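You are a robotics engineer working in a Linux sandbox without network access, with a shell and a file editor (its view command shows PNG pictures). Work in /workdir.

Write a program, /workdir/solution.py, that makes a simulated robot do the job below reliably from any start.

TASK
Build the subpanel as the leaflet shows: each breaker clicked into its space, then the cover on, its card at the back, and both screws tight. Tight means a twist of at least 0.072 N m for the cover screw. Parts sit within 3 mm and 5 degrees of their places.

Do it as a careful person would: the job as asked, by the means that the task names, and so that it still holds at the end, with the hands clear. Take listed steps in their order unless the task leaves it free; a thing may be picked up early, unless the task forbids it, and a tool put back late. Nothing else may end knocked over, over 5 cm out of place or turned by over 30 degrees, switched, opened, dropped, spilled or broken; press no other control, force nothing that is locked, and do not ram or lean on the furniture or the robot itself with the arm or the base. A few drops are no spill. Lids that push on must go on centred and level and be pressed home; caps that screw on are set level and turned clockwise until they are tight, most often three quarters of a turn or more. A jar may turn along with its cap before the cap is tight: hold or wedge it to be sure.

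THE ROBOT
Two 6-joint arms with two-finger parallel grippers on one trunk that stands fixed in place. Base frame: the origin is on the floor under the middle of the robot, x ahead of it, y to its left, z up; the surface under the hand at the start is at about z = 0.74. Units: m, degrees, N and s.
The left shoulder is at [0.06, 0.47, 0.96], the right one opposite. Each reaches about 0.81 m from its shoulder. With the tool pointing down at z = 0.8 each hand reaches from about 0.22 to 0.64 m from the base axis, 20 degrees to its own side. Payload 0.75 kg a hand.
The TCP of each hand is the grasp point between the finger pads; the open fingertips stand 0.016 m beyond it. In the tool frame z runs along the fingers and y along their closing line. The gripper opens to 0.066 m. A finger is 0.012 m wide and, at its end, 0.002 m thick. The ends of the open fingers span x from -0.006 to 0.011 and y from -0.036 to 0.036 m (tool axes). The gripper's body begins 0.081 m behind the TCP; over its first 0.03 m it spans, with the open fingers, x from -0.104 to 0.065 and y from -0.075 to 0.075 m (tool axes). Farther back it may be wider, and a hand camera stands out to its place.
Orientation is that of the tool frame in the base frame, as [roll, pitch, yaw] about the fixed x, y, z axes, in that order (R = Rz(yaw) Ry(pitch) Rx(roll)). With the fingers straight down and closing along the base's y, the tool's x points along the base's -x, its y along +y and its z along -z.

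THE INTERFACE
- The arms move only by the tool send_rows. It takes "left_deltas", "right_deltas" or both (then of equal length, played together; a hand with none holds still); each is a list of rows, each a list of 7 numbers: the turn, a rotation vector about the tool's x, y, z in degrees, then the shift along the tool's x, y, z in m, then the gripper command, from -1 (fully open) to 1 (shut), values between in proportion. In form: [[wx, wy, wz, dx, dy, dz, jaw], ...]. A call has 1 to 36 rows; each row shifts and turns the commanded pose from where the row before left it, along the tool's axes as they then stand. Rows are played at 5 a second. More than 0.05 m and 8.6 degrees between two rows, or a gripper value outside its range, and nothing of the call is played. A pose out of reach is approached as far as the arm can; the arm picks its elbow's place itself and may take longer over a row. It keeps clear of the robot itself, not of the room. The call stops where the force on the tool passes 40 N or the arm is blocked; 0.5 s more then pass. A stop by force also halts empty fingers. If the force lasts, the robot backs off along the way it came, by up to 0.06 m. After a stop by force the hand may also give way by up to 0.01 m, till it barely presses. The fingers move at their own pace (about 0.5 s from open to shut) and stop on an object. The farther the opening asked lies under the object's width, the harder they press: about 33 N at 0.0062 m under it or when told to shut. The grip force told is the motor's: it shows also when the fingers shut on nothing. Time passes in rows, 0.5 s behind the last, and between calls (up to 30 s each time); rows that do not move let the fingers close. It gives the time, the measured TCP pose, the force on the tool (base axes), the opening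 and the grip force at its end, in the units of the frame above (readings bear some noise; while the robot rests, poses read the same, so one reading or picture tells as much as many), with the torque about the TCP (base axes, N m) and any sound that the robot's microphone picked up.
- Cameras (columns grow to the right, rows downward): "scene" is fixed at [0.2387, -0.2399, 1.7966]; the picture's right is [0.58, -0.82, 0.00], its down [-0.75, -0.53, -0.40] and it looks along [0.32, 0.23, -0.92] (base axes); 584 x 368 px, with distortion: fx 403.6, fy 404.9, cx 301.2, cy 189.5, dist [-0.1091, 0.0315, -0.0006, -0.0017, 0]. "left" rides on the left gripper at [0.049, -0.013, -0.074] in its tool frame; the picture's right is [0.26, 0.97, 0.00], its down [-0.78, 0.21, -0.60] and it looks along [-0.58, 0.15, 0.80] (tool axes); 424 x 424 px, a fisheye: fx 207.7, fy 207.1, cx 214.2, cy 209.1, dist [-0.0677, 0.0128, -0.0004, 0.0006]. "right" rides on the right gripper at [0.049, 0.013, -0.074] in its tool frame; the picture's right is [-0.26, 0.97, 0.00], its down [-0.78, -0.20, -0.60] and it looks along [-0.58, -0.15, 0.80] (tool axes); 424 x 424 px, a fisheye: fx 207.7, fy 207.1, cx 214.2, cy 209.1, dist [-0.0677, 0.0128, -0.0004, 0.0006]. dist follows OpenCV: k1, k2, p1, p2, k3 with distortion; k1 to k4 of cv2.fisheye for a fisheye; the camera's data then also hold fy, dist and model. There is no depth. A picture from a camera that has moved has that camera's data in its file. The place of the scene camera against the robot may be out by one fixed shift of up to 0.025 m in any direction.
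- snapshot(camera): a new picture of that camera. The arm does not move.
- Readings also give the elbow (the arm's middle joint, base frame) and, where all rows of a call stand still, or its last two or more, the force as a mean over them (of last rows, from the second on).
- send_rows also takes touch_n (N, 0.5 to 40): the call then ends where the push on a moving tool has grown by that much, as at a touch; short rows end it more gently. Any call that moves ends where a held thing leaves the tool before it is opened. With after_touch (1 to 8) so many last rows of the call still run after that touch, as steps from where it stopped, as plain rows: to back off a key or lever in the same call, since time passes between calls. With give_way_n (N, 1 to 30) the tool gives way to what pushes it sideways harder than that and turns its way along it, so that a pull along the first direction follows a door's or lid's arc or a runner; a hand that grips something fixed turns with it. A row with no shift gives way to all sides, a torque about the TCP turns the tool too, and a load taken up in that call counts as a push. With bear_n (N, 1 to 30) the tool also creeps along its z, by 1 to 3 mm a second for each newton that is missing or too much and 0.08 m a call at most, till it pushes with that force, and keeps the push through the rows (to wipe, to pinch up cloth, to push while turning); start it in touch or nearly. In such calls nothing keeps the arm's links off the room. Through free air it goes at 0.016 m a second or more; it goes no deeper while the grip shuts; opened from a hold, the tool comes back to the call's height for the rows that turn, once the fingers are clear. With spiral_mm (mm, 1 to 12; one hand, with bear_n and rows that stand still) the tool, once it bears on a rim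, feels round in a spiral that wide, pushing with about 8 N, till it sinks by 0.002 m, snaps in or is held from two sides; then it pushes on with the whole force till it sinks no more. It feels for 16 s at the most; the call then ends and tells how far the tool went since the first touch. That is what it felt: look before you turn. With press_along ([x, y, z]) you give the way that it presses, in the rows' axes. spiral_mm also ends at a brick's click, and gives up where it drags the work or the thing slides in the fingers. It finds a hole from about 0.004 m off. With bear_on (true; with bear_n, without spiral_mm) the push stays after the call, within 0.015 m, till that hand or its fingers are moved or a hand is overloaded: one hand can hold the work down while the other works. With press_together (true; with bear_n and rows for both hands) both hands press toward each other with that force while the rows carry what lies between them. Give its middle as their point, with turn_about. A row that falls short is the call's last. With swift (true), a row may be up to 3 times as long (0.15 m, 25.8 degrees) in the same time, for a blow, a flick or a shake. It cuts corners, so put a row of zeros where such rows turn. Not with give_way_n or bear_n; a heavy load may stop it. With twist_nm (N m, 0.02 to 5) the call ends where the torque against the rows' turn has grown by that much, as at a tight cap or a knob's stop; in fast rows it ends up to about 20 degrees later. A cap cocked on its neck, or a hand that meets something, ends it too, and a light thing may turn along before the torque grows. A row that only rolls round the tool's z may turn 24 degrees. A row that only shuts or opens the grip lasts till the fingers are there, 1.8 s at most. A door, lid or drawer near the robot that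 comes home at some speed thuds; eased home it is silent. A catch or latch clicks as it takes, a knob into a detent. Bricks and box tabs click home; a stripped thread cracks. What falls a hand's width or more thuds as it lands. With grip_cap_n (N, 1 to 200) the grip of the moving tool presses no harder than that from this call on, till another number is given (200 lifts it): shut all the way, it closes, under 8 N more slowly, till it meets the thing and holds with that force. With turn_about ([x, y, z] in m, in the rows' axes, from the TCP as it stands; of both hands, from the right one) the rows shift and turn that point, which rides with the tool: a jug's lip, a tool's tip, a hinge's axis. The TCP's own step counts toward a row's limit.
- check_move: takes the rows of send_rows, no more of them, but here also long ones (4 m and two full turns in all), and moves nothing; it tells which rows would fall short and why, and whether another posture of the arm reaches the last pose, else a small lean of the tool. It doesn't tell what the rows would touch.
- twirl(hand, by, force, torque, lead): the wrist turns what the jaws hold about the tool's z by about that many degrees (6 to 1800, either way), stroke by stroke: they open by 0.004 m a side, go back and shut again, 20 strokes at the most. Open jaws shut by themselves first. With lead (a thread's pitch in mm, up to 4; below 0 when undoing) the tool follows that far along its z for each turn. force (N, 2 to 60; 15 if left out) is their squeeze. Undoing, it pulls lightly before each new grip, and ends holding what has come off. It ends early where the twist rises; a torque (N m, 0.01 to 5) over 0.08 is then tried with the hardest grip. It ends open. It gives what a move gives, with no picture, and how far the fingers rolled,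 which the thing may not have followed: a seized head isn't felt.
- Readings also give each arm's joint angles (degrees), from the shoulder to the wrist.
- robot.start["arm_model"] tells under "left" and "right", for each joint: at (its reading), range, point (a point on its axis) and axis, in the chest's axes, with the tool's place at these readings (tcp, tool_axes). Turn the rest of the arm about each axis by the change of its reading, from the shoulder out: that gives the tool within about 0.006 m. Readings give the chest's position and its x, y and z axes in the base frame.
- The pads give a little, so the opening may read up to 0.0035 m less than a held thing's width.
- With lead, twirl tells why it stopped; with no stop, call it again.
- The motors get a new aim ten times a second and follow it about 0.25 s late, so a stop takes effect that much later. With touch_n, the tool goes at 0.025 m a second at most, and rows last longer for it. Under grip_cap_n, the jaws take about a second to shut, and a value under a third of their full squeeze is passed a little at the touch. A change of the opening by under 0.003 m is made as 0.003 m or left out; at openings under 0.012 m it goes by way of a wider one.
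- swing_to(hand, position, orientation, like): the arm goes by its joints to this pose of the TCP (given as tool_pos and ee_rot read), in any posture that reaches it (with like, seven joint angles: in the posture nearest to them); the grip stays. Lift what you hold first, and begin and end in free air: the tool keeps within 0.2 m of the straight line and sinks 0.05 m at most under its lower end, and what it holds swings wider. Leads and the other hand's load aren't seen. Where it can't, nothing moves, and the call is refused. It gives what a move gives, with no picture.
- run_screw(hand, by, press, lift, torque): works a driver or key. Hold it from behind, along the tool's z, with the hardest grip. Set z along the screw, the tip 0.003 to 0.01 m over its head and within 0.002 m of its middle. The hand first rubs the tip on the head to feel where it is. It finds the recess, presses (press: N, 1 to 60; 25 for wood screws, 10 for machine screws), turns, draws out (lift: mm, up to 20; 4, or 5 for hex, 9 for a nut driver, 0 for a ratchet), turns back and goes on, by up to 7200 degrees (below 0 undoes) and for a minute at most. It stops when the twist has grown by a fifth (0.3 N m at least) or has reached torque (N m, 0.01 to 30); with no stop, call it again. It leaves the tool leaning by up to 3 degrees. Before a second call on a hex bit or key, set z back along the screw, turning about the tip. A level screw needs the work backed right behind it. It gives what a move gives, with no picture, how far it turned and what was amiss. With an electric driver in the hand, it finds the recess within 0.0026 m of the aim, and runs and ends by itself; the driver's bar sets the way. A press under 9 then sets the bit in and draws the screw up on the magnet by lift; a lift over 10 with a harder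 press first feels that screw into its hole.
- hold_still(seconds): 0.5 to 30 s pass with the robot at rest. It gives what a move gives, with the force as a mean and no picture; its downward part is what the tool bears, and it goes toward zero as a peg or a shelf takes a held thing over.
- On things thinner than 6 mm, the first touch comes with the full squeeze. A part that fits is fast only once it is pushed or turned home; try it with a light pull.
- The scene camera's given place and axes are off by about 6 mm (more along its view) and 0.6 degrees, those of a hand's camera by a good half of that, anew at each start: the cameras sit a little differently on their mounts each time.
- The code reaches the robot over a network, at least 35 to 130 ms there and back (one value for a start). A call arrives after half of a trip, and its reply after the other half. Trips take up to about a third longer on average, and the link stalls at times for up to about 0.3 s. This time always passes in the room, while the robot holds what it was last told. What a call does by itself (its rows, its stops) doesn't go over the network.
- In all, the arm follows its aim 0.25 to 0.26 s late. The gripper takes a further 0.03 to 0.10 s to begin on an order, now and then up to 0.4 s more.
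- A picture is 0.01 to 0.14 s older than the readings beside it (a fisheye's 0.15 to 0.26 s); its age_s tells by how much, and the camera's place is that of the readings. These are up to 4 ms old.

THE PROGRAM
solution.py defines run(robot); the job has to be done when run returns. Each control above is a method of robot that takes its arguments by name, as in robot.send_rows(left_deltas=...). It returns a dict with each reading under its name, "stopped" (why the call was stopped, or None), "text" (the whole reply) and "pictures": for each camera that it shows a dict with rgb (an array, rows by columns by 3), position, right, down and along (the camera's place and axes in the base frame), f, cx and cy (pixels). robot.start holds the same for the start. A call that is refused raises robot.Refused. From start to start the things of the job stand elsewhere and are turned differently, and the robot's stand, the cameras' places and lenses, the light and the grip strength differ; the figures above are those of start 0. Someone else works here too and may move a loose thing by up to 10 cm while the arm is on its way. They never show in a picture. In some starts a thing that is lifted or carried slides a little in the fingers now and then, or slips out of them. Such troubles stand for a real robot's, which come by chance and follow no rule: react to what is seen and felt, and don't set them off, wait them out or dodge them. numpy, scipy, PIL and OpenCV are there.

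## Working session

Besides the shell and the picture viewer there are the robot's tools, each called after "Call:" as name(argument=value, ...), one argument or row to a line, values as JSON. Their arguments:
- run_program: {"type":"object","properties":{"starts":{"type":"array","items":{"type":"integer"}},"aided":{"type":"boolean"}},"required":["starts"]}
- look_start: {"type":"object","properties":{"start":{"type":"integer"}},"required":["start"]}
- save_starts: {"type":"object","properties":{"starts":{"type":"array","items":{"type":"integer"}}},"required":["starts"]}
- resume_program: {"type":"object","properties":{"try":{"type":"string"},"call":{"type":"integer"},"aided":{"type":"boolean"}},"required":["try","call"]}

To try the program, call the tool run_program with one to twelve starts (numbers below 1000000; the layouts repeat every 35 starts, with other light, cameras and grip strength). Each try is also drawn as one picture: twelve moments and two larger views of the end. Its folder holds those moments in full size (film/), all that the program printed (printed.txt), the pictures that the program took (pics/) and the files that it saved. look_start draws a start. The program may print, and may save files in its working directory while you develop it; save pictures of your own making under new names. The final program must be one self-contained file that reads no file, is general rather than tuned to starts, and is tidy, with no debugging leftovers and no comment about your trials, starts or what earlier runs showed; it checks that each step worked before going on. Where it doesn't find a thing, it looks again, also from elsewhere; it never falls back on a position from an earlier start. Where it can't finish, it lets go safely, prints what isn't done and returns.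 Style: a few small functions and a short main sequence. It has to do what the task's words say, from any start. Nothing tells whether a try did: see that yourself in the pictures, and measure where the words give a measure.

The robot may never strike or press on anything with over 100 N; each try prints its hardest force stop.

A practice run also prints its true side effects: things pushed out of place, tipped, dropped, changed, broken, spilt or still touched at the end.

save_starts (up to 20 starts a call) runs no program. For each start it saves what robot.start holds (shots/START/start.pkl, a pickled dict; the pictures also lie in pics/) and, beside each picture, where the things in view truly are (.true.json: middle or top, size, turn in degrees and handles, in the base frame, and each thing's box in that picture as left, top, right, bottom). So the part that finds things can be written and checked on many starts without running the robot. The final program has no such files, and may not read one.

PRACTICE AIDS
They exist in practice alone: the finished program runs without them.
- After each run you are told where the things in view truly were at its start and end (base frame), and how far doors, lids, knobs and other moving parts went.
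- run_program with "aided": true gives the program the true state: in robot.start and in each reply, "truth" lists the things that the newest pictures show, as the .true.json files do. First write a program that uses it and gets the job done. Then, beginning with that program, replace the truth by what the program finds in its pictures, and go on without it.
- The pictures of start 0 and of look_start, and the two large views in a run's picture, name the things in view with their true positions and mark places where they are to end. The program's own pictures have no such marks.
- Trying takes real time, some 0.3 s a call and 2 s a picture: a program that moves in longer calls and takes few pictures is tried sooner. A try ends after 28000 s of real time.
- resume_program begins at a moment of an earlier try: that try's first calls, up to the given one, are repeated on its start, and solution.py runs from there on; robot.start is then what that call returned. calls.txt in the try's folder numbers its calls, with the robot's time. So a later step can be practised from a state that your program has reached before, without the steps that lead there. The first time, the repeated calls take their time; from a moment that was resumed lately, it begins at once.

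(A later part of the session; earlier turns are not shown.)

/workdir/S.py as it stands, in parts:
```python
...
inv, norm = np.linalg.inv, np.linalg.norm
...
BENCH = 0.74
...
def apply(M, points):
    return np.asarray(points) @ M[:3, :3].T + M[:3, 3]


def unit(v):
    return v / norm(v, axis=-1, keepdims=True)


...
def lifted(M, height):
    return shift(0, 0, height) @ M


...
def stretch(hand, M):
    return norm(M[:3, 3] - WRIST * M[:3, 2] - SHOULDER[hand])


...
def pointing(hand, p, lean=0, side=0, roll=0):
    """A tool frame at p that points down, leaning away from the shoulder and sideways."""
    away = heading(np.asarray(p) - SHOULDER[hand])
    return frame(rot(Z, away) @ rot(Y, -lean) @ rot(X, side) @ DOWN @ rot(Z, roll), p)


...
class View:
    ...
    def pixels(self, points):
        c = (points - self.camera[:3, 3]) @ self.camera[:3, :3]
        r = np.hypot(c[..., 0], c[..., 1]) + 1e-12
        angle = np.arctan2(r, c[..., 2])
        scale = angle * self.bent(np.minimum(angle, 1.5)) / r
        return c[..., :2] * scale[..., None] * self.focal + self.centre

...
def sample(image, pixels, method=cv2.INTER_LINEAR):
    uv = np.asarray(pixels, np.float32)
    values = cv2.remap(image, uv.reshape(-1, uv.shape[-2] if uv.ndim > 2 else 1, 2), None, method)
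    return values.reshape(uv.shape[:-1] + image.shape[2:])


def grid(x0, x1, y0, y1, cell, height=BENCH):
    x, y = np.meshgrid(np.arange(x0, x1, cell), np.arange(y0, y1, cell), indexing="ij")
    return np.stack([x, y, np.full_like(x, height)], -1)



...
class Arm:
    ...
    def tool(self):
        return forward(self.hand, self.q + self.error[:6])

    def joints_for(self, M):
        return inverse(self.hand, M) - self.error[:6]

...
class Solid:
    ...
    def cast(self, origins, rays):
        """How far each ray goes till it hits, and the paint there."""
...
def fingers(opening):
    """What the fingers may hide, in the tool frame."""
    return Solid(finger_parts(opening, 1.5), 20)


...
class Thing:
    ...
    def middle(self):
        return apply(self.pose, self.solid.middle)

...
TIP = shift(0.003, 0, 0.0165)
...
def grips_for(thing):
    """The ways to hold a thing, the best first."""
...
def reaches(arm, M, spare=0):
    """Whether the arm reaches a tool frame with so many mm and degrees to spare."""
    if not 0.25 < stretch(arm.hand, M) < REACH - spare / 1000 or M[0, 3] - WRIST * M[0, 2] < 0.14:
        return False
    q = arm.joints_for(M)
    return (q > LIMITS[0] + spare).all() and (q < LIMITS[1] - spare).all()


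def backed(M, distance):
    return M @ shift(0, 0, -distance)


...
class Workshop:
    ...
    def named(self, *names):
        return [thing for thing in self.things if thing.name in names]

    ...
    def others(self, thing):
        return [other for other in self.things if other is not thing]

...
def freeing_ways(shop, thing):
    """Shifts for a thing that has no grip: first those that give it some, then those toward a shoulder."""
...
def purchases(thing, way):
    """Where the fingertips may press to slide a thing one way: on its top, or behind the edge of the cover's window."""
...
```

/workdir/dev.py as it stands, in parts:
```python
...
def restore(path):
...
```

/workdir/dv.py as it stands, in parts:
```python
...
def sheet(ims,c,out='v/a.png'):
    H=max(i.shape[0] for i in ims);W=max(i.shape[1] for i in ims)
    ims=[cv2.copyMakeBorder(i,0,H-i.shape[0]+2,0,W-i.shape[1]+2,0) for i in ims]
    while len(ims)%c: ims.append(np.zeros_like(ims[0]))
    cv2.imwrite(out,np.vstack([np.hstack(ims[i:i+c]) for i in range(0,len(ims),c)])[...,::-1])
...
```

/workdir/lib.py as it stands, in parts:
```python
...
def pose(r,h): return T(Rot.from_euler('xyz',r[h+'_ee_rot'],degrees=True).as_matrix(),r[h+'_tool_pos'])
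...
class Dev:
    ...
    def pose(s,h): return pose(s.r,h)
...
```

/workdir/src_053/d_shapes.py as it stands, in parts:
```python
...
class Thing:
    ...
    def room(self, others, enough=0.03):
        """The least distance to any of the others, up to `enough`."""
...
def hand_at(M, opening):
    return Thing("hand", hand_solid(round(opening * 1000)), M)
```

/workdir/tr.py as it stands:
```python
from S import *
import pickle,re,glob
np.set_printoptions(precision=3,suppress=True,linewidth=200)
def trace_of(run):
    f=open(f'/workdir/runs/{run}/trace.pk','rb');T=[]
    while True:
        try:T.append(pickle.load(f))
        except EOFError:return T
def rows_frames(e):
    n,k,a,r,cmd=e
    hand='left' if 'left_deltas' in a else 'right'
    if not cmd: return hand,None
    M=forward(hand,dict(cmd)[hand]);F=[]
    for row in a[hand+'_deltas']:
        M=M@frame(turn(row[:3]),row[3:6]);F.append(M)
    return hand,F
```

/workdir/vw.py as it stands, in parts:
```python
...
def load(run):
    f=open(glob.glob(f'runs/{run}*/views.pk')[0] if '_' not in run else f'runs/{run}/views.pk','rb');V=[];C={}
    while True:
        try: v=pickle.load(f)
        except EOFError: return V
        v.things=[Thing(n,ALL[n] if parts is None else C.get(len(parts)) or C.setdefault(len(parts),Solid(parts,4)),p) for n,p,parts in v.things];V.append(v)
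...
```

View /workdir/v/a.png

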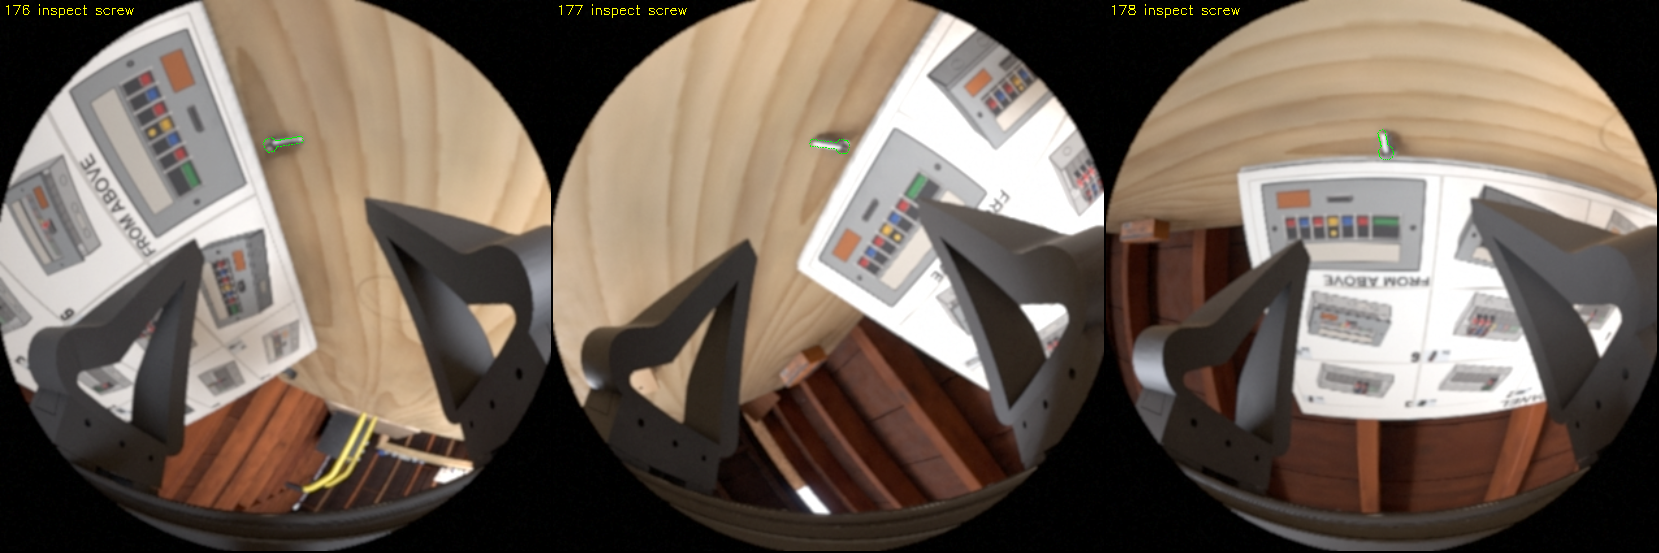

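```bash
cd /workdir && export OMP_NUM_THREADS=1; ls runs/054_start153/*.pkl | tr '\n' ' '; cat > t_far.py <<'E'
import dev,S,sys,time
from dev import *
shop=restore('054_start153/cp_in-1')
sc=shop.named('screw')[0];oth=shop.others(sc);arm=shop.right
print(sc.middle,sc.pose[:3,2],'room',{o.name:round(sc.room([o],.3),4) for o in oth})
t=time.time()
G=grips_for(sc)
for g in G:
    M=sc.pose@g.frame
    if reaches(arm,M) and reaches(arm,backed(M,.035),-3): print('reach',M[:3,2],round(hand_at(M,g.opening).lowest-BENCH,4),round(hand_at(lifted(M,.004),g.opening).room(oth,.02),4),g.width)
W=freeing_ways(shop,sc);print(len(W),W[0][:2,3] if W else '',time.time()-t)
tip=purchases(sc,W[0])[0];print(tip)
for roll,slant,lean in itertools.product((0,90,-90),(0,25,-25),(35,42,50,54,62,70)):
    M=lifted(pointing(arm.hand,tip,lean,slant,roll)@inv(TIP),0.006*np.sin(np.radians(lean)))
    if reaches(arm,M,3): print(roll,slant,lean,round(hand_at(M,0).lowest-BENCH,4),round(hand_at(M,0).room(oth,.02),4),round(hand_at(lifted(M,.006),0).room([sc],.02),4))
E
python3 t_far.py; sed -n 1,158p src/d_shapes.py
```

```text
runs/054_start153/cp_0.pkl runs/054_start153/cp_1.pkl runs/054_start153/cp_2.pkl runs/054_start153/cp_3.pkl runs/054_start153/cp_4.pkl runs/054_start153/cp_5.pkl runs/054_start153/cp_6.pkl runs/054_start153/cp_7.pkl runs/054_start153/cp_in-1.pkl runs/054_start153/survey0.pkl runs/054_start153/survey1.pkl runs/054_start153/survey10.pkl runs/054_start153/survey11.pkl runs/054_start153/survey12.pkl runs/054_start153/survey13.pkl runs/054_start153/survey14.pkl runs/054_start153/survey15.pkl runs/054_start153/survey2.pkl runs/054_start153/survey3.pkl runs/054_start153/survey4.pkl runs/054_start153/survey5.pkl runs/054_start153/survey6.pkl runs/054_start153/survey7.pkl runs/054_start153/survey8.pkl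 runs/054_start153/survey9.pkl [ 0.7318 -0.179   0.7435] [0.9853 0.0988 0.1392] room {'box': np.float64(0.2824), 'leaflet': np.float64(0.0105), 'driver': 0.3, 'stand': 0.3, 'holder': np.float64(0.1432)}
48 [-0.0779 -0.045 ] 1.8092708587646484
[ 0.7318 -0.179   0.7455]


# ---------------------------------------------------------------- shapes (sizes in mm; x to the back, y to the left)

PAINTS = {"wood": (190, 160, 110), "dark": (59, 57, 52), "white": (207, 200, 174), "steel": (145, 146, 137),
          "floor": (70, 65, 55), "black": (27, 24, 21), "metal": (105, 100, 90), "copper": (110, 65, 35),
          "orange": (209, 122, 63), "red": (170, 62, 54), "blue": (62, 95, 145), "yellow": (175, 132, 40),
          "green": (54, 109, 61), "pine": (200, 155, 95)}
PAINT = {name: number for number, name in enumerate(PAINTS)}
HIDDEN = len(PAINTS)
MURKY = [PAINT["dark"], PAINT["floor"], PAINT["black"]]


def block(paint, x, y, z):
    """A box; each extent is a pair of limits or a half size."""
    return paint, list(itertools.product(*[(-e, e) if np.isscalar(e) else e for e in (x, y, z)]))


def rod(paint, radii, heights, y=0):
    angles = np.radians(np.arange(0, 360, 30))
    return paint, [(r * np.cos(a), y + r * np.sin(a), z) for a in angles for r, z in np.broadcast(radii, heights)]


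class Solid:
    """A union of convex parts, with points along their edges."""

    def __init__(self, parts, spacing=3):
        self.parts, planes, points, tangents = parts, [], [], []
        for _, corners in parts:
            hull = ConvexHull(np.array(corners) / 1000)
            planes.append(np.unique(hull.equations.round(6) + 0.0, axis=0))
            for facet, (others, ends) in enumerate(zip(hull.neighbors, hull.simplices)):
                for k, other in enumerate(others):
                    if other > facet and hull.equations[facet, :3] @ hull.equations[other, :3] < 0.999:
                        a, b = hull.points[np.delete(ends, k)]
                        count = max(1, round(1000 * norm(b - a) / spacing))
                        points.append(a + (b - a) * (np.arange(count)[:, None] + 0.5) / count)
                        tangents.append(np.tile(unit(b - a), (count, 1)))
        self.planes = np.vstack(planes)
        self.starts = np.cumsum([0] + [len(p) for p in planes[:-1]])
        self.paints = np.array([PAINT.get(paint, HIDDEN) for paint, _ in parts])
        self.corners = np.vstack([corners for _, corners in parts]) / 1000
        self.middle = (self.corners.min(0) + self.corners.max(0)) / 2
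        self.half = self.corners.max(0) - self.middle
        self.radius = norm(self.corners - self.middle, axis=1).max()
        outside = self.distance(np.vstack(points)) > -1e-4
        self.points, self.tangents = np.vstack(points)[outside], np.vstack(tangents)[outside]
        mix = np.random.default_rng(0).dirichlet
        self.inner = np.vstack([mix(np.full(len(corners), 2 / len(corners)), 40) @ corners for _, corners in parts]) / 1000
        self.shell = np.vstack([self.corners, self.points[::max(1, round(12 / spacing))]])

    def distance(self, points):
        heights = points @ self.planes[:, :3].T + self.planes[:, 3]
        return np.maximum.reduceat(heights, self.starts, axis=1).min(1)

    def cast(self, origins, rays):
        """How far each ray goes till it hits, and the paint there."""
        speed = rays @ self.planes[:, :3].T + 1e-12
        t = -(origins @ self.planes[:, :3].T + self.planes[:, 3]) / speed
        enter = np.maximum.reduceat(np.where(speed < 0, t, 0), self.starts, axis=1)
        leave = np.minimum.reduceat(np.where(speed > 0, t, np.inf), self.starts, axis=1)
        enter[enter >= leave] = np.inf
        return enter.min(1), self.paints[enter.argmin(1)]


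def breaker_solid(colour):
    w = 25 if colour == "green" else 12.3
    return Solid([block("dark", 35.5, w - 2, (0, 14)), block("dark", 37.1, w, (14, 58.5)),
                  block("dark", 21.5, w - 0.2, (58.5, 70.6)), block("white", 20.6, w + 0.2, (23.5, 48.8)),
                  block(colour, (-16.7, -3.6), w - 3.5, (70.6, 81)), block(colour, (23.1, 36.7), w - 1.6, (57, 58.8))])


BOSS, RIM, SHEET = 122, 74, 11.5
LID = shift(0, 0, 0.0645)
SPACES = 25.4 * (3.5 - np.arange(8))
BOX = Solid([block("floor", 79, 134, (0, 3)), block("black", 40.3, 104, (3, 18.5))]
            + [block("steel", (77.2 * s, 79.7 * s), 134.5, (0, RIM)) for s in (1, -1)]
            + [block("steel", 79.7, (132 * s, 134.5 * s), (0, RIM)) for s in (1, -1)]
            + [rod("steel", 10.2, (RIM - 3, RIM), y=BOSS * s) for s in (1, -1)]
            + [rod("dark", 2, (RIM - 3, RIM + 0.1), y=BOSS * s) for s in (1, -1)]
            + [block("copper", (15.3, 30.2), (y - 2.3, y + 2.3), (17, 24)) for y in SPACES], 4)
COVER = Solid([block("steel", (23 * s, 83.2 * s), 138.4, (9.6, SHEET)) for s in (1, -1)]
              + [block("steel", 24, (102.2 * s, 138.4 * s), (9.6, SHEET)) for s in (1, -1)]
              + [block("steel", (81.5 * s, 83.2 * s), 138.4, (0, 9.6)) for s in (1, -1)]
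              + [block("steel", 83.2, (136.7 * s, 138.4 * s), (0, 9.6)) for s in (1, -1)]
              + [block("white", (29.9, 66.3), 102.2, (10, SHEET + 0.2)),
                 block("orange", (-66.3, -36.8), (-110, -50.4), (10, SHEET + 0.2)),
                 block("dark", (-54.9, -44.3), 21, (SHEET, 31.5))]
              + [block("dark", 3, (BOSS * s - 3, BOSS * s + 3), (10, SHEET + 0.1)) for s in (1, -1)], 4)
SCREW = Solid([rod("metal", 2, (0, 18.5)), rod("metal", 4.3, (18.5, 22))], 1)
SCREW_FILL = np.array([point for point in itertools.product(np.arange(-3.5, 4), np.arange(-3.5, 4), np.arange(1, 22, 2))
                       if np.hypot(*point[:2]) < (4.3 if point[2] > 18.5 else 2)]) / 1000
HOLDER = Solid([block("pine", 19, 40, (0, 19))] + [rod("dark", 2, (15, 19.1), y=20 * s) for s in (1, -1)])
DRIVER = Solid([rod("metal", 2.9, (-102, -5)), rod("orange", (10, 12.8, 12.2), (-5, 0, 19.5)),
                rod("dark", (12.2, 15.1, 16.2, 16.3), (19.5, 36, 52, 85)), rod("orange", (16.3, 14.8, 8), (85, 96, 102))], 5)
LEAFLET = Solid([("white", [(x, y, z) for x, z in ((0, 0), (0, 3), (190, 265), (193, 0)) for y in (-210, 210)])], 10)
STAND = Solid([block("stand", (-100, 185), 700, (700, 860))], 40)
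UNKNOWN = Solid([block("unknown", 110, 110, (0, 130))], 40)
COLOURS = ("green", "red", "blue", "yellow")
SOLIDS = {"box": BOX, "cover": COVER, "driver": DRIVER, "leaflet": LEAFLET, "screw": SCREW,
          **{colour: breaker_solid(colour) for colour in COLOURS}}


def hole(side):
    """Where in the box a screw's hole meets the cover's face."""
    return LID @ shift(0, side * BOSS / 1000, SHEET / 1000)


def finger_parts(opening, grown=0.0):
    sections = ((16.5 + grown, 6, 2), (-50, 30, 24), (-75, 30, 24))
    return [("hand", [(3 + a * (half + grown), s * (opening / 2 + b), z) for z, half, thick in sections
                      for a in (1, -1) for b in (-grown, thick + grown)]) for s in (1, -1)]


@functools.lru_cache(None)
def fingers(opening):
    """What the fingers may hide, in the tool frame."""
    return Solid(finger_parts(opening, 1.5), 20)


@functools.lru_cache(None)
def hand_solid(opening):
    """The fingers as they are and the rest of the hand with 5 mm to spare, in the tool frame."""
    housing = [(x, y, z) for x, z in ((-110, -112), (-99, -87), (-70, -83), (-35, -90), (-35, -130), (-82, -142))
               for y in (-27, 27)]
    return Solid(finger_parts(opening) + [block("hand", (-40, 38), 80, (-130, -72)), ("hand", housing),
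                                          block("hand", (30, 70), 32, (-115, -70)),
                                          block("hand", 42, 42, (-240, -130))], 9)


class Thing:
    def __init__(self, name, solid, pose):
        self.name, self.solid, self.pose = name, solid, pose

    @property
    def middle(self):
        return apply(self.pose, self.solid.middle)

    @property
    def lowest(self):
        return (self.solid.corners @ self.pose[2, :3]).min() + self.pose[2, 3]

    def at(self, pose):
        return Thing(self.name, self.solid, pose)

    def room(self, others, enough=0.03):
        """The least distance to any of the others, up to `enough`."""
        for other in others:
            if norm(self.middle - other.middle) < self.solid.radius + other.solid.radius + enough:
                for a, b in ((self, other), (other, self)):
                    points = apply(inv(b.pose) @ a.pose, a.solid.shell)
                    points = points[(abs(points - b.solid.middle) < b.solid.half + enough).all(1)]
                    enough = min(enough, b.solid.distance(points).min()) if len(points) else enough
        return enough


def hand_at(M, opening):
    return Thing("hand", hand_solid(round(opening * 1000)), M)
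```

View /workdir/runs/054_start160/film.png

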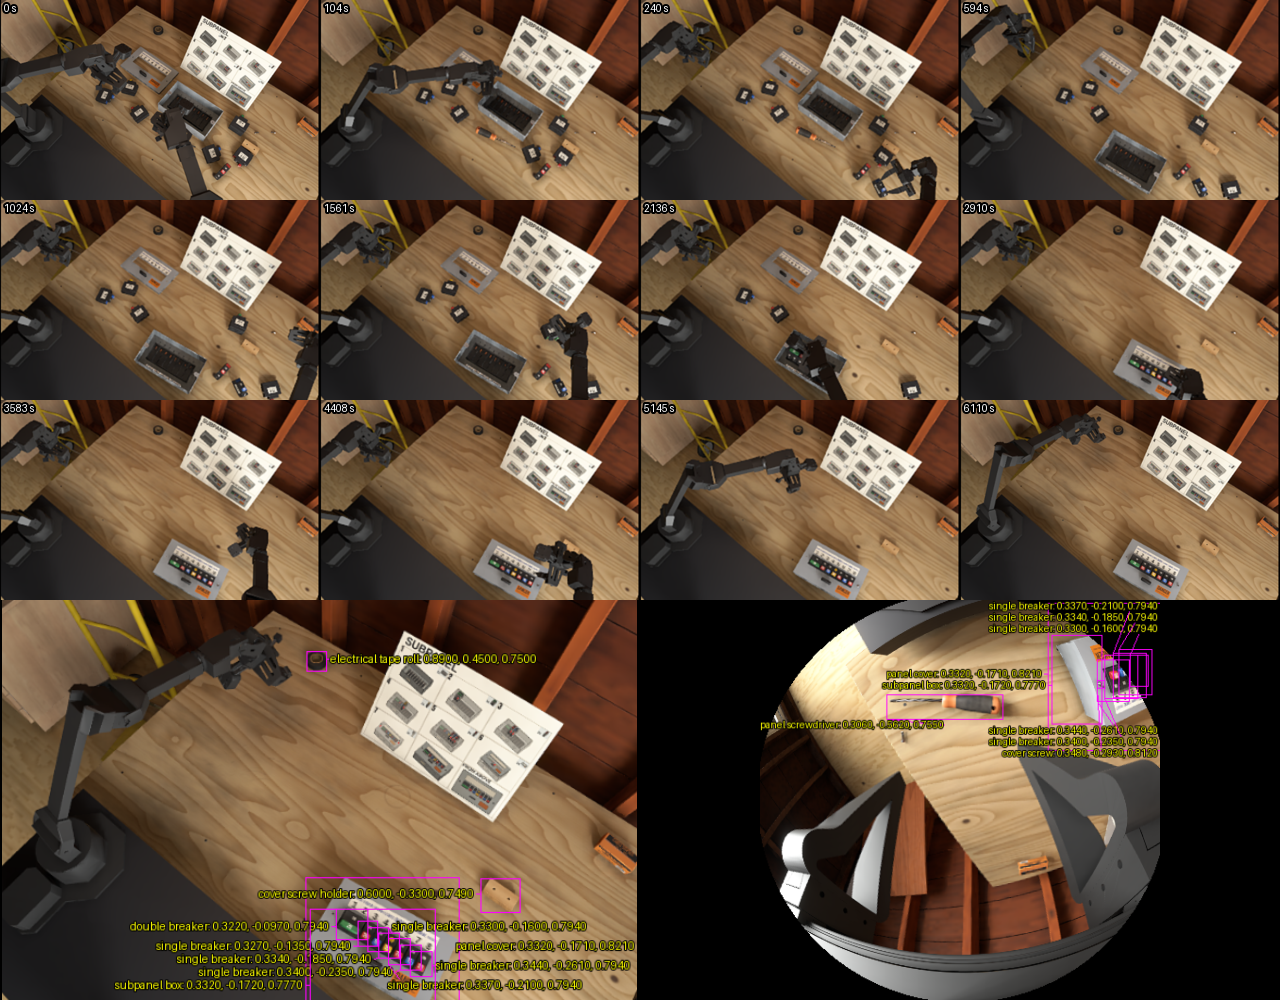

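```bash
cd /workdir && export OMP_NUM_THREADS=1; cat >> t_far.py <<'E'
for lean in (35,42,50,54,62,70):
    M=lifted(pointing(arm.hand,tip,lean,0,0)@inv(TIP),0.006*np.sin(np.radians(lean)))
    print(lean,stretch(arm.hand,M),arm.joints_for(M),arm.error[:6])
E
python3 t_far.py | tail -6; awk -F'[][ ]' '$2<=830' runs/054_start160/log.txt | grep  "surveyed\|taken\|SETBACK\|!!\|blocked\|inspect" | awk '!s[$1 $3 $4]++' | sed 's/array//g; s/  */ /g' | cut -c1-520
```

```text
35 0.6113846719817564 [23.4511 81.5687 11.3866 -0.2539 51.3466  1.3948] [-0.0274  0.233  -0.1685  0.2539  0.6337 -1.3948]
42 0.5915816089946206 [23.4511 70.8465 36.3011 -0.2539 30.1543  1.3948] [-0.0274  0.233  -0.1685  0.2539  0.6337 -1.3948]
50 0.5725204412052526 [23.4511 66.5301 49.5715 -0.2539 13.2002  1.3948] [-0.0274  0.233  -0.1685  0.2539  0.6337 -1.3948]
54 0.5646511218191548 [23.4511 65.6693 53.8885 -0.2539  5.744   1.3948] [-0.0274  0.233  -0.1685  0.2539  0.6337 -1.3948]
62 0.552671302836159 [  23.4511   65.5665   59.757   179.7461    6.7543 -178.6052] [-0.0274  0.233  -0.1685  0.2539  0.6337 -1.3948]
70 0.546158529060208 [  23.4511   67.1605   62.6814  179.7461   19.2726 -178.6052] [-0.0274  0.233  -0.1685  0.2539  0.6337 -1.3948]
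[92 192s] inspect screw 0.6456 [ -7. 20.4 0. 0. -0. -173.7] v0
[101 214s] inspect screw 0.6562 [ 1.3 -2.6 0. -0. 0. -2.8] v3
[101 214s] surveyed ('box', ([ 0.567, -0.001, 0.778])) ('cover', ([0.645, 0.318, 0.755])) ('leaflet', ([ 0.853, -0.018, 0.873])) ('blue', ([0.38 , 0.389, 0.751])) ('red', ([0.413, 0.198, 0.752])) ('red', ([ 0.529, -0.324, 0.753])) ('blue', ([ 0.465, -0.204, 0.753])) ('yellow', ([0.497, 0.324, 0.752])) ('green', ([ 0.659, -0.232, 0.765])) ('red', ([ 0.415, -0.281, 0.781])) ('driver', ([ 0.42 , -0.024, 0.756])) ('stand', ([0.042, 0. , 0.78 ])) ('holder', ([ 0.595, -0.331, 0.75 ])) ('screw', ([ 0.735, -0.39 , 0.744]))
[107 228s] taken blue 0.0433 [ 0.3 -1.2 -0.8 -0.3 -0. -0. ]
[122 262s] taken driver 0.0326 [-0.4 -1.7 0.2 -0.4 -0.1 0.3]
[223 413s] inspect screw 0.668 [ 0.8 -1.6 0. -0. -0. -3.8] v42
[237 436s] taken screw 0.0078 [ 3.7 -0.2 -12.3 -0.1 -0.9 0.1]
[255 483s] inspect screw 0.5505 [-4.8 -1.6 -0. -0. -0. 10.2] v46
[262 499s] taken red 0.0433 [-0.3 0.2 0.9 -0.1 -0.1 0.1]
[264 508s] !! send_rows stopped in row 4 (right hand): the held thing left the tool; the commanded pose is now the measured one
[264 508s] SETBACK the right arm was stopped on its way
[356 693s] inspect screw 0.6314 [ -8. 23.3 0. 0. -0. -175.2] v50
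[365 714s] inspect screw 0.0181 [5.2 2.4 0. 0. 0. 8.1] v53
[374 736s] inspect screw 0.0132 [ 1.2 3. -0. -0. -0. 7.8] v56
[374 736s] surveyed ('box', ([ 0.314, -0.074, 0.778])) ('cover', ([0.645, 0.318, 0.756])) ('leaflet', ([ 0.852, -0.019, 0.874])) ('blue', ([0.38 , 0.389, 0.752])) ('red', ([0.413, 0.198, 0.752])) ('green', ([ 0.658, -0.23 , 0.766])) ('yellow', ([0.498, 0.324, 0.752])) ('red', ([ 0.478, -0.507, 0.753])) ('blue', ([ 0.402, -0.38 , 0.781])) ('red', ([ 0.415, -0.282, 0.781])) ('driver', ([ 0.302, -0.561, 0.756])) ('stand', ([0.042, 0. , 0.78 ])) ('holder', ([ 0.595, -0.331, 0.75 ])) ('screw', ([ 0.735, -0.389, 0.744]))
[382 751s] blocked [ -8.709 -0.2174 -16.6011 -0.7547 3.4819 -0.1785] [ 4.95 -2.04 29.54]
[383 753s] SETBACK something is in the right hand's way
[471 932s] inspect screw 0.6315 [ -8. 27.4 0. 0. -0. -163.3] v60
[480 954s] inspect screw 0.0067 [ 0.6 1.4 -0. 0. -0. 8. ] v63
[489 973s] inspect screw 0.0268 [ 4.6 2.5 -0. 0. -0. 7.7] v66
[489 973s] surveyed ('box', ([ 0.314, -0.074, 0.778])) ('cover', ([0.645, 0.318, 0.755])) ('leaflet', ([ 0.853, -0.019, 0.874])) ('blue', ([0.38 , 0.389, 0.751])) ('green', ([ 0.66 , -0.226, 0.765])) ('red', ([0.414, 0.198, 0.752])) ('yellow', ([0.497, 0.324, 0.752])) ('red', ([ 0.478, -0.508, 0.753])) ('blue', ([ 0.402, -0.38 , 0.782])) ('red', ([ 0.415, -0.282, 0.781])) ('driver', ([ 0.301, -0.561, 0.755])) ('stand', ([0.042, 0. , 0.78 ])) ('holder', ([ 0.595, -0.331, 0.75 ])) ('screw', ([ 0.735, -0.389, 0.744]))
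[497 989s] blocked [ -8.0006 0.6801 -17.8672 -1.1494 1.8488 -0.1013] [ 0.76 -2.44 19.07]
[498 991s] SETBACK something is in the right hand's way
[586 1168s] inspect screw 0.6478 [ -8. 24.8 0. 0. -0. -164.6] v70
[596 1190s] inspect screw 0.2321 [ 21.6 -1.7 0. -0. -0. 154. ] v73
[608 1221s] inspect screw 0.0207 [ 2.7 0.9 0. 0. -0. 5.9] v76
[617 1244s] inspect screw 0.0043 [ 1.9 0.7 0. 0. -0. 8.2] v79
[617 1244s] surveyed ('box', ([ 0.314, -0.074, 0.778])) ('cover', ([0.645, 0.318, 0.755])) ('leaflet', ([ 0.852, -0.016, 0.874])) ('blue', ([0.38 , 0.389, 0.751])) ('red', ([0.413, 0.198, 0.751])) ('green', ([ 0.659, -0.226, 0.766])) ('red', ([ 0.478, -0.507, 0.753])) ('yellow', ([0.498, 0.324, 0.752])) ('red', ([ 0.415, -0.281, 0.782])) ('blue', ([ 0.402, -0.38 , 0.782])) ('driver', ([ 0.301, -0.561, 0.755])) ('stand', ([0.042, 0. , 0.78 ])) ('holder', ([ 0.595, -0.331, 0.75 ])) ('screw', ([ 0.735, -0.39 , 0.744])
[624 1258s] taken green 0.0603 [-0.5 -0.8 -1.5 -0.6 0.1 -0.4]
[625 1260s] !! send_rows stopped in row 5 (right hand): the held thing left the tool; the commanded pose is now the measured one
[625 1260s] SETBACK the right arm was stopped on its way
[717 1446s] inspect screw 0.6355 [ -7.2 21.1 0. 0. -0. -175.9] v83
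[728 1473s] inspect screw 0.0957 [-14.8 -6.8 -0. -0. -0. -18.3] v86
[737 1494s] inspect screw 0.0071 [ 4.6 1.7 0. -0. 0. -8.1] v89
[746 1514s] inspect screw 0.0091 [3.8 1. 0. 0. 0. 4.5] v92
[746 1514s] surveyed ('box', ([ 0.314, -0.074, 0.779])) ('cover', ([0.645, 0.318, 0.755])) ('leaflet', ([ 0.853, -0.018, 0.873])) ('green', ([ 0.636, -0.237, 0.765])) ('blue', ([0.38 , 0.389, 0.751])) ('red', ([0.413, 0.198, 0.752])) ('yellow', ([0.497, 0.324, 0.752])) ('red', ([ 0.478, -0.508, 0.753])) ('blue', ([ 0.402, -0.38 , 0.782])) ('red', ([ 0.414, -0.281, 0.781])) ('driver', ([ 0.301, -0.561, 0.754])) ('stand', ([0.042, 0. , 0.78 ])) ('holder', ([ 0.595, -0.331, 0.75 ])) ('screw', ([ 0.735, -0.389, 0.744])
[752 1527s] taken green 0.0596 [ 0. -0.6 -0.4 0.2 0. 0.2]
[768 1571s] taken green 0.0437 [-1.6 -0.5 -0.8 -0.3 -0.3 0.5]
[783 1601s] taken green 0.0437 [ 0.7 0.5 2.2 0.3 0. -0.1]
[807 1635s] !! send_rows heard: snap
[819 1652s] taken red 0.0433 [-0.2 -0. 0.3 0.1 0. 0. ]
```

```bash
cd /workdir && export OMP_NUM_THREADS=1; grep -h "surveyed" runs/054_start160/log.txt | head -1 | sed 's/array//g; s/  */ /g' | cut -c480-; awk -F'[][ ]' '$2>=210 && $2<=266' runs/054_start160/log.txt | cut -c1-160 | awk '!s[$1 $3 $4]++'; sed -n '/^def bars/,$p' src/f_find.py; python3 - <<'E'
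import pickle,dev,numpy as np
from dev import *
for k in (0,1):
    W,m,e,seen,things,kit=pickle.load(open(f'runs/054_start160/survey{k}.pkl','rb'));print([(t.name,t.middle.round(3)) for t in things if t.name in('screw','driver')])
from tr import trace_of
for t in trace_of('054_start160'):
    if 237<=t[0]<=247 and 'right_tool_pos' in t[3]: print(t[0],t[3]['right_tool_pos'],t[3]['right_width'])
E
```

```text
 ])) ('screw', ([ 0.735, -0.39 , 0.744])) ('screw', ([ 0.683, -0.323, 0.744]))
[210 383s] confirm box 0.5849 [ 0.   0.  -0.2 -0.  -0.   0. ] v40
[214 388s] confirm box 0.6937 [ 0.5  0.1  0.  -0.  -0.  -0.2] v41
[223 413s] inspect screw 0.668 [ 0.8 -1.6  0.  -0.  -0.  -3.8] v42
[233 431s]    touch 0.0 [-1.65 -0.82  2.97] 0.5
[234 433s]    touch 0.0015 [-8.44 -3.1   3.78] -0.4
[236 434s] pinched screw 0.0078  v45
[237 436s] taken screw 0.0078 [  3.7  -0.2 -12.3  -0.1  -0.9   0.1]
[255 483s] inspect screw 0.5505 [-4.8 -1.6 -0.  -0.  -0.  10.2] v46
[259 494s] confirm red 0.7192 [-0.1 -0.6  0.6 -0.  -0.1 -0.1] v49
[262 499s] taken red 0.0433 [-0.3  0.2  0.9 -0.1 -0.1  0.1]
[264 508s]    !! send_rows stopped in row 4 (right hand): the held thing left the tool; the commanded pose is now the measured one
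[264 508s] SETBACK the right arm was stopped on its way
[('driver', array([ 0.42 , -0.024,  0.756])), ('screw', array([ 0.735, -0.39 ,  0.744])), ('screw', array([ 0.683, -0.323,  0.744]))]
[('driver', array([ 0.302, -0.561,  0.756])), ('screw', array([ 0.735, -0.389,  0.744]))]
237 [0.6749, -0.3112, 0.7737] 0.0078
238 [0.5306, -0.4993, 0.8778] 0.0078
239 [0.444, -0.5339, 0.7769] 0.0081
241 [0.4467, -0.532, 0.7587] 0.0081
242 [0.4485, -0.5332, 0.7589] 0.0081
243 [0.4484, -0.5345, 0.7605] 0.0081
244 [0.4463, -0.5333, 0.7543] 0.0081
245 [0.444, -0.5347, 0.7536] 0.0211
246 [0.4486, -0.544, 0.7878] 0.0218
247 [0.4493, -0.5449, 0.7896] 0.0659
```

```bash
cd /workdir && export OMP_NUM_THREADS=1; cat src/f_find.py; ls runs/054_start160/survey*
```

```text
# ---------------------------------------------------------------- finding things

# For each paint: its usual tone, the spread of that, and how much warmer it looks in the shade.
LOOKS = {"wood": (5.0, 0.98, 0.17, 0.6, 0.17, 0.08, 0.4), "pine": (5.1, 1.24, 0.17, 0.3, 0.07, 0.05, 0.6),
         "dark": (4.1, 0.2, 0.04, 0.5, 0.22, 0.1, 0), "white": (5.45, 0.27, 0.09, 0.35, 0.2, 0.08, 0),
         "steel": (5.0, 0.05, 0.06, 0.55, 0.2, 0.08, 0), "floor": (4.4, 0.25, 0.07, 0.6, 0.22, 0.1, 0),
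         "black": (3.6, 0.25, 0.03, 0.45, 0.3, 0.12, 0), "metal": (4.7, 0.5, 0.09, 0.8, 0.25, 0.1, 0.5),
         "copper": (4.2, 1.1, 0.0, 0.6, 0.5, 0.15, 0), "orange": (4.75, 2.2, 0.1, 0.7, 0.5, 0.17, 0),
         "red": (4.5, 1.7, -0.62, 0.9, 0.6, 0.22, 0), "blue": (4.6, -1.2, -0.05, 0.9, 0.5, 0.12, 0),
         "yellow": (4.8, 2.1, 0.68, 0.9, 0.7, 0.22, 0), "green": (4.5, -0.05, 0.88, 0.8, 0.35, 0.33, 0)}
LOOK = np.array([LOOKS[name] for name in PAINTS], np.float32)
UPS = {"driver": [X], **{colour: [Z, -Y, Y, X, -X] for colour in COLOURS}}


def likeness(tones, paint):
    """How well tones fit a paint, from 0 to 1."""
    miss = tones - LOOK[paint, :3]
    miss[..., 1] += LOOK[paint, 6] * miss[..., 0]
    miss /= LOOK[paint, 3:6]
    return np.minimum(1, np.exp(0.5 - 0.5 * np.einsum("...c,...c", miss, miss)))


def sight(view, points):
    """How well a view shows upward faces at these points."""
    away = view.camera[:3, 3] - points
    square = np.einsum("...c,...c", away, away)
    return sample(view.clear, view.pixels(points)) * np.maximum(away[..., 2], 0) ** 4 / square ** 3


def resting(thing, spot, yaw, up=None):
    """The thing on the bench at a spot, turned by `yaw`; `up` is the direction in its own frame that points up."""
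    R = thing.pose[:3, :3] if up is None else Rotation.align_vectors([Z], [up])[0].as_matrix()
    placed = thing.at(frame(rot(Z, yaw) @ R))
    return placed.at(shift(*(spot - placed.middle)[:2], BENCH - placed.lowest) @ placed.pose)


def top_side(thing):
    """Where that side of a thing points which would be on top if it came to rest."""
    return max((thing.pose[:3, :3] @ up for up in UPS.get(thing.name, [Z])), key=Z.dot)


def astray(thing):
    """Whether a thing lies on or against another, and not flat on the bench."""
    return thing.lowest > BENCH + 0.003 or top_side(thing)[2] < 0.998


def probes(thing, cell):
    """For each paint that shows from above, points that have it; the wood right around the thing counts too."""
    reach = thing.solid.radius + 5 * cell
    points = grid(-reach, reach, -reach, reach, cell / 2, 1.2)
    depth, paint = thing.solid.cast(apply(inv(thing.pose), points.reshape(-1, 3)), -thing.pose[2:3, :3])
    height, paint = (1.2 - depth).reshape(points.shape[:2]), paint.reshape(points.shape[:2])
    low = abs(height - BENCH) < 0.09
    away = cv2.distanceTransform(np.uint8(~low), cv2.DIST_L2, 3)
    paint = np.where(low, paint, np.where((away > 3) & (away < 8) & np.isinf(height), PAINT["wood"], HIDDEN))
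    points[..., 2] = np.where(low, height, BENCH)
    groups = {}
    for number in np.unique(paint[paint < HIDDEN]):
        inner = cv2.erode(np.uint8(paint == number), np.ones((3, 3)))
        if inner.sum() >= 4:
            groups[number] = np.random.default_rng(0).permutation(points[inner > 0])[:36 if inner.sum() > 99 else 8]
    return groups


class Scan:
    """Maps of the paints that several views show at each height over a part of the bench."""

    def __init__(self, views, area, cell):
        self.views, self.cell, self.points = views, cell, grid(*area, cell).astype(np.float32)
        self.level = functools.lru_cache(None)(self.level)

    def level(self, number):
        points = self.points + np.float32(1.5 * self.cell * number * Z)
        maps, total = np.zeros((HIDDEN,) + points.shape[:2], np.float32), np.full(points.shape[:2], 0.1)
        for view in self.views:
            weight = sight(view, points)
            seen = weight > 0.3
            if seen.any():
                tones = sample(view.tones, view.pixels(points))[seen]
                maps[:, seen] += likeness(tones, np.arange(HIDDEN)[:, None]) * weight[seen]
                total[seen] += weight[seen]
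        return np.float32(maps / total)

    def candidates(self, sought):
        """The likely poses of a thing, best first."""
        found, (rows, columns, _) = [], self.points.shape
        for up in UPS.get(sought.name, [Z]):
            thing = resting(sought, np.zeros(3), 0, up)
            groups, pad = probes(thing, self.cell), int(thing.solid.radius / self.cell) + 8
            padded = functools.lru_cache(None)(lambda level, paint: np.pad(self.level(level)[paint], pad))
            best, angle = np.zeros((2, rows, columns), np.float32)
            limit = 45 if thing.name in ("box", "leaflet") else 180
            for yaw in np.arange(-limit, limit, min(15, 130 * self.cell / thing.solid.radius)):
                score = np.ones_like(best)
                for paint, points in groups.items():
                    cells = np.round((points @ rot(Z, yaw).T - BENCH * Z) / self.cell / [1, 1, 1.5]).astype(int)
                    score *= 0.05 + sum(padded(k, paint)[pad + i:pad + i + rows, pad + j:pad + j + columns]
                                        for i, j, k in cells) / len(cells)
                angle[score > best], best = yaw, np.maximum(best, score)
            for i, j in np.argwhere((best == cv2.dilate(best, np.ones((9, 9)))) & (best > 0.15 ** len(groups))):
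                found.append((best[i, j] ** (1 / len(groups)), self.points[i, j], angle[i, j], thing))
        return (resting(thing, spot, yaw) for _, spot, yaw, thing in sorted(found, key=lambda hit: -hit[0]))


def agreement(thing, views, others):
    """How well the views show each of the thing's paints where it should be, from 0 to 1."""
    points, total, weight = apply(thing.pose, thing.solid.inner), np.zeros(HIDDEN + 1), np.zeros(HIDDEN + 1)
    for view in views:
        away = points - view.camera[:3, 3]
        _, paint, owner = trace(view, unit(away), [thing] + [other for other in others if other is not thing])
        own = (owner == 0) & (paint < HIDDEN)
        if own.any():
            near = 1 / norm(away[own], axis=1) ** 3
            np.add.at(total, paint[own], near * likeness(sample(view.tones, view.pixels(points[own])), paint[own]))
            np.add.at(weight, paint[own], near)
    shown = weight > 0.01 * weight.sum()
    return np.average(total[shown] / weight[shown], weights=weight[shown] ** 0.25) if shown.any() else 0.0


def best_views(thing, views, count=6):
    points = apply(thing.pose, thing.solid.inner)
    return sorted(views, key=lambda view: -sight(view, points).mean())[:count]


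def from_above(views, points, measure, sharpness=1):
    """A map of some measure of the tones that the views show at these points."""
    points, total, weight = np.float32(points), 0, 0.1 ** sharpness
    for view in views:
        seen = sight(view, points)[..., None] ** sharpness
        total, weight = total + seen * measure(sample(view.tones, view.pixels(points))), weight + seen
    return np.float32(total / weight)


def fit(thing, views, others, **options):
    """Refines a thing's pose and tells how well it then matches the views, from 0 to 1."""
    return refine(thing, views, others, **options) * agreement(thing, views, others)


def covered(point, things, margin=0.008):
    return any((abs(apply(inv(thing.pose), point) - thing.solid.middle) < thing.solid.half + margin).all()
               for thing in things)


def find_things(views, sought, before):
    """As many as it can of the sought things, where these views show them. Box and leaflet may be hidden where they were."""
    scan, found = Scan(views, AREA, 0.004), []
    for group in (["box"], ["cover"], ["leaflet"], COLOURS, ["driver"]):
        missing = [thing.name for thing in sought if thing.name in group]
        options = [thing.at(thing.pose) for thing in before if thing.name in missing and not astray(thing)]
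        for name, thing in {thing.name: thing for thing in sought if thing.name in group}.items():
            if name == "leaflet":
                options += itertools.islice((option for option in scan.candidates(thing) if option.room(found) > 0), 10)
            else:
                options += itertools.islice(scan.candidates(thing), 3 * missing.count(name) + 2)
        options = [option for option in options if not covered(option.middle, found)]
        reach = (24, 12, 4) if "leaflet" in group else (10, 4)
        scores = [fit(option, best_views(option, views), found, reach=reach) for option in options]
        for k in np.argsort(scores)[::-1]:
            if scores[k] > 0.2 and options[k].name in missing and not covered(options[k].middle, found):
                found.append(options[k])
                missing.remove(options[k].name)
        found += [thing for thing in before if thing.name in missing and thing.name in ("box", "leaflet")]
    for thing in found:
        refine(thing, best_views(thing, views), found, reach=(4, 3))
    return found


def find_holder(views, things, area, cell=0.0015):
    """The screws' wooden holder: a dark hole with the four edges of a block around it."""
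    points = grid(*area, cell, BENCH + 0.019)
    tones = from_above(views, points, lambda tones: tones, 2)
    ring = cv2.circle(np.zeros((9, 9), np.uint8), (4, 4), 4, 1)
    dots = (cv2.erode(tones[..., 0], ring) - tones[..., 0]) * (cv2.blur(tones[..., 1], (9, 9)) > 0.6)
    run = np.linspace(-0.8, 0.8, 15)[:, None]
    sides = np.array([[(HOLDER.half + out) * (a * X + b * Y + run * (b * X + a * Y)) for out in (-0.002, 0.002)]
                      for a, b in ((1, 0), (-1, 0), (0, 1), (0, -1))])
    best = (0.1, [])
    for i, j in np.argwhere((dots == cv2.dilate(dots, np.ones((9, 9)))) & (dots > 0.3)):
        for yaw in range(0, 360, 3) if not covered(points[i, j], things) else ():
            pose = frame(rot(Z, yaw), points[i, j]) @ shift(0, 0.02, -0.019)
            seen = sample(tones, (apply(pose, sides) - points[0, 0])[..., 1::-1] / cell)
            edges = np.prod(norm(np.median(seen[:, 0] - seen[:, 1], axis=1), axis=1) + 0.02) ** 0.25
            best = max(best, (edges * dots[i, j], [Thing("holder", HOLDER, pose)]), key=lambda hit: hit[0])
    return best[1]


def find_screws(views, things, area, cell=0.00125):
    """Whatever may be a screw, the likeliest first: grey bars on the bench and grey heads over the holder's holes."""
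    def greyness(tones):
        return np.clip(3.65 - 0.3 * tones[..., :1] - 2 * tones[..., 1:2], 0, 1)
    points, offsets = grid(*area, cell, BENCH + 0.003), grid(*[-18 * cell, 18.5 * cell] * 2, cell)
    level = from_above(views, points, greyness)[..., 0]
    best, angle = np.zeros((2,) + level.shape, np.float32)
    for yaw in range(0, 180, 10):
        local, score = (offsets @ rot(Z, yaw))[..., :2], 1
        beyond = abs(local) - [0.01, 0.0025]
        for axis, sign in itertools.product((0, 1), (1, -1)):
            band = (sign * local[..., axis] >= 0) & (beyond[..., 1 - axis] < 0)
            inner, outer = (band & (abs(beyond[..., axis] - at) < 0.004) for at in (-0.004, 0.006))
            score = np.minimum(score, cv2.filter2D(level, -1, np.float32(inner / inner.sum() - outer / outer.sum())))
        angle[score > best], best = yaw, np.maximum(best, score)
    found = [(best[i, j], resting(Thing("screw", SCREW, frame(rot(Y, 82))), points[i, j], angle[i, j]))
             for i, j in np.argwhere((best == cv2.dilate(best, np.ones((15, 15)))) & (best > 0.22))
             if not covered(points[i, j], things, 0.005)]
    for holder, side in itertools.product([thing for thing in things if thing.name == "holder"], (1, -1)):
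        screw = Thing("screw", SCREW, holder.pose @ shift(0, 0.02 * side, 0.009))
        found.append((from_above(views, apply(screw.pose, SCREW.inner[40:]), greyness).mean() - 0.3, screw))
    return [screw for _, screw in sorted(found, key=lambda hit: -hit[0])]


def upright(thing):
    return thing.pose[2, 2] > 0.9


def on_cover(screw):
    return screw.lowest > BENCH + 0.03


def as_metal(view):
    """A view that shows nothing but how metallic each pixel looks."""
    plain = copy.copy(view)
    plain.tones = TONES[PAINT["wood"]] + view.metal[..., None] * (TONES[PAINT["metal"]] - TONES[PAINT["wood"]])
    return plain


def over_steel(view, box):
    """A view in which metal is whatever shows fine contrast where the bare cover or one of its holes should be."""
    pixels = np.stack(np.meshgrid(*[np.arange(0.5, n, 2) for n in view.rgb.shape[1::-1]]), -1)
    rays = view.rays(pixels).reshape(-1, 3)
    depth, paint, _ = trace(view, rays, [box])
    from_hole = norm(abs(apply(inv(box.pose), view.camera[:3, 3] + depth[:, None] * rays)) - hole(1)[:3, 3], axis=1)
    steel = np.uint8((paint == PAINT["steel"]) | (paint < HIDDEN) & (from_hole < 0.005)).reshape(pixels.shape[:2])
    steel = np.float32(cv2.resize(cv2.erode(steel, np.ones((3, 3))), view.rgb.shape[1::-1]))
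    light, plain = view.tones[..., 0] * steel, copy.copy(view)
    light += (1 - steel) * cv2.blur(light, (21, 21)) / (cv2.blur(steel, (21, 21)) + 1e-6)
    fine = cv2.GaussianBlur(light, (0, 0), 0.8) - cv2.medianBlur(np.uint8(40 * light), 15) / 40
    plain.metal = np.float32(np.where(steel, np.clip((cv2.GaussianBlur(abs(fine), (0, 0), 1) - 0.04) / 0.12, 0, 1), 0.3))
    return plain


def fit_screw(screw, views, others, turns):
    """Moves a screw, turned by one of these angles, onto the metal in the views; tells how well it then matches."""
    def cover(pose, own, moves):
        return np.mean([sample(view.metal, view.pixels(apply(pose, own) + moves)).mean(1) for view in views], axis=0)
    ends = [] if upright(screw) else [np.array([0.003 * Y, -0.003 * Y, 0 * Y]) + z * Z for z in (-0.006, 0.029)]
    for span, yaws in ((0.003 if upright(screw) else 0.008, [0] if upright(screw) else turns), (0.0012, range(-8, 9, 2))):
        moves, best = grid(*[-span, 1.01 * span] * 2, span / 6, 0).reshape(-1, 1, 3), (-1, None)
        for yaw in yaws:
            pose = shift(*screw.middle) @ frame(rot(Z, yaw)) @ shift(*-screw.middle) @ screw.pose
            share = cover(pose, SCREW_FILL, moves) - 0.5 * sum(cover(pose, end, moves) for end in ends)
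            best = max(best, (share.max(), shift(*moves[share.argmax(), 0]) @ pose), key=lambda hit: hit[0])
        screw.pose = best[1]
    if on_cover(screw):
        return min(cover(screw.pose, SCREW_FILL[SCREW_FILL[:, 2] // 0.0075 == third], np.zeros((1, 1, 3)))[0] for third in range(3))
    refine(screw, [as_metal(view) for view in views], others, LYING, reach=(3, 2))
    return best[0]


def find_on_cover(views, box, side):
    """The screw lying near one of the cover's holes that fits the views best, and how well it does."""
    views, lying = [over_steel(view, box) for view in views], resting(Thing("screw", SCREW, frame(rot(Y, 82))), np.zeros(3), 0)
    screws = [lying.at(box.pose @ hole(side) @ shift(*spot) @ lying.pose)
              for spot in grid(-0.06, 0.062, -0.012, 0.013, 0.012, -BENCH - 0.0005).reshape(-1, 3)]
    return max(((fit_screw(screw, views, [box], range(0, 360, 15)) * (screw.room([box]) > -0.006), screw) for screw in screws),
               key=lambda hit: hit[0])
runs/054_start160/survey0.pkl
runs/054_start160/survey1.pkl
runs/054_start160/survey10.pkl
runs/054_start160/survey11.pkl
runs/054_start160/survey12.pkl
runs/054_start160/survey13.pkl
runs/054_start160/survey14.pkl
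runs/054_start160/survey2.pkl
runs/054_start160/survey3.pkl
runs/054_start160/survey4.pkl
runs/054_start160/survey5.pkl
runs/054_start160/survey6.pkl
runs/054_start160/survey7.pkl
runs/054_start160/survey8.pkl
runs/054_start160/survey9.pkl
```

```bash
cd /workdir && export OMP_NUM_THREADS=1; rm -f v/a.png; cat > t_top.py <<'E'
from dv import *
import dev,sys
out=[]
for spec in sys.argv[1:]:
    W,m,e,seen,things,kit=pickle.load(open(f'runs/{spec}.pkl','rb'))
    P=grid(.14,.80,-.85,-.25,.001,BENCH+.003).astype(np.float32);acc=np.zeros(P.shape);w=np.zeros(P.shape[:2])
    for v in W:
        if v.hand!='right':continue
        uv=v.pixels(P);d=norm(P-v.camera[:3,3],axis=-1);ok=(norm(uv-v.centre,axis=-1)<195)
        r=unit(P-v.camera[:3,3]);hid=np.isfinite(fingers(66).cast(apply(inv(v.tool),v.camera[:3,3]),r[::4,::4].reshape(-1,3)@v.tool[:3,:3])[0]).reshape(r[::4,::4].shape[:2])
        hid=cv2.resize(cv2.dilate(hid.astype(np.uint8),np.ones((3,3))),P.shape[1::-1])>0
        k=ok*~hid*(r@v.tool[:3,2]>.25)/d**8;acc+=sample(v.rgb,uv)*k[...,None];w+=k
    im=(acc/(w[...,None]+1e-9)).astype(np.uint8)[::-1,::-1].copy()
    for x in np.arange(.2,.8,.1):
        cv2.putText(im,f'{x:.1f}',(0,int((.80-x)*1000)),0,.4,(0,255,0))
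    for y in np.arange(-.8,-.25,.1): cv2.putText(im,f'|{y:.1f}',(int((-.25-y)*1000),12),0,.4,(0,255,0))
    out.append(im)
sheet(out,3)
E
python3 t_top.py 054_start160/survey1 054_start160/survey4 054_start160/survey8
```

```text
(no output)
```

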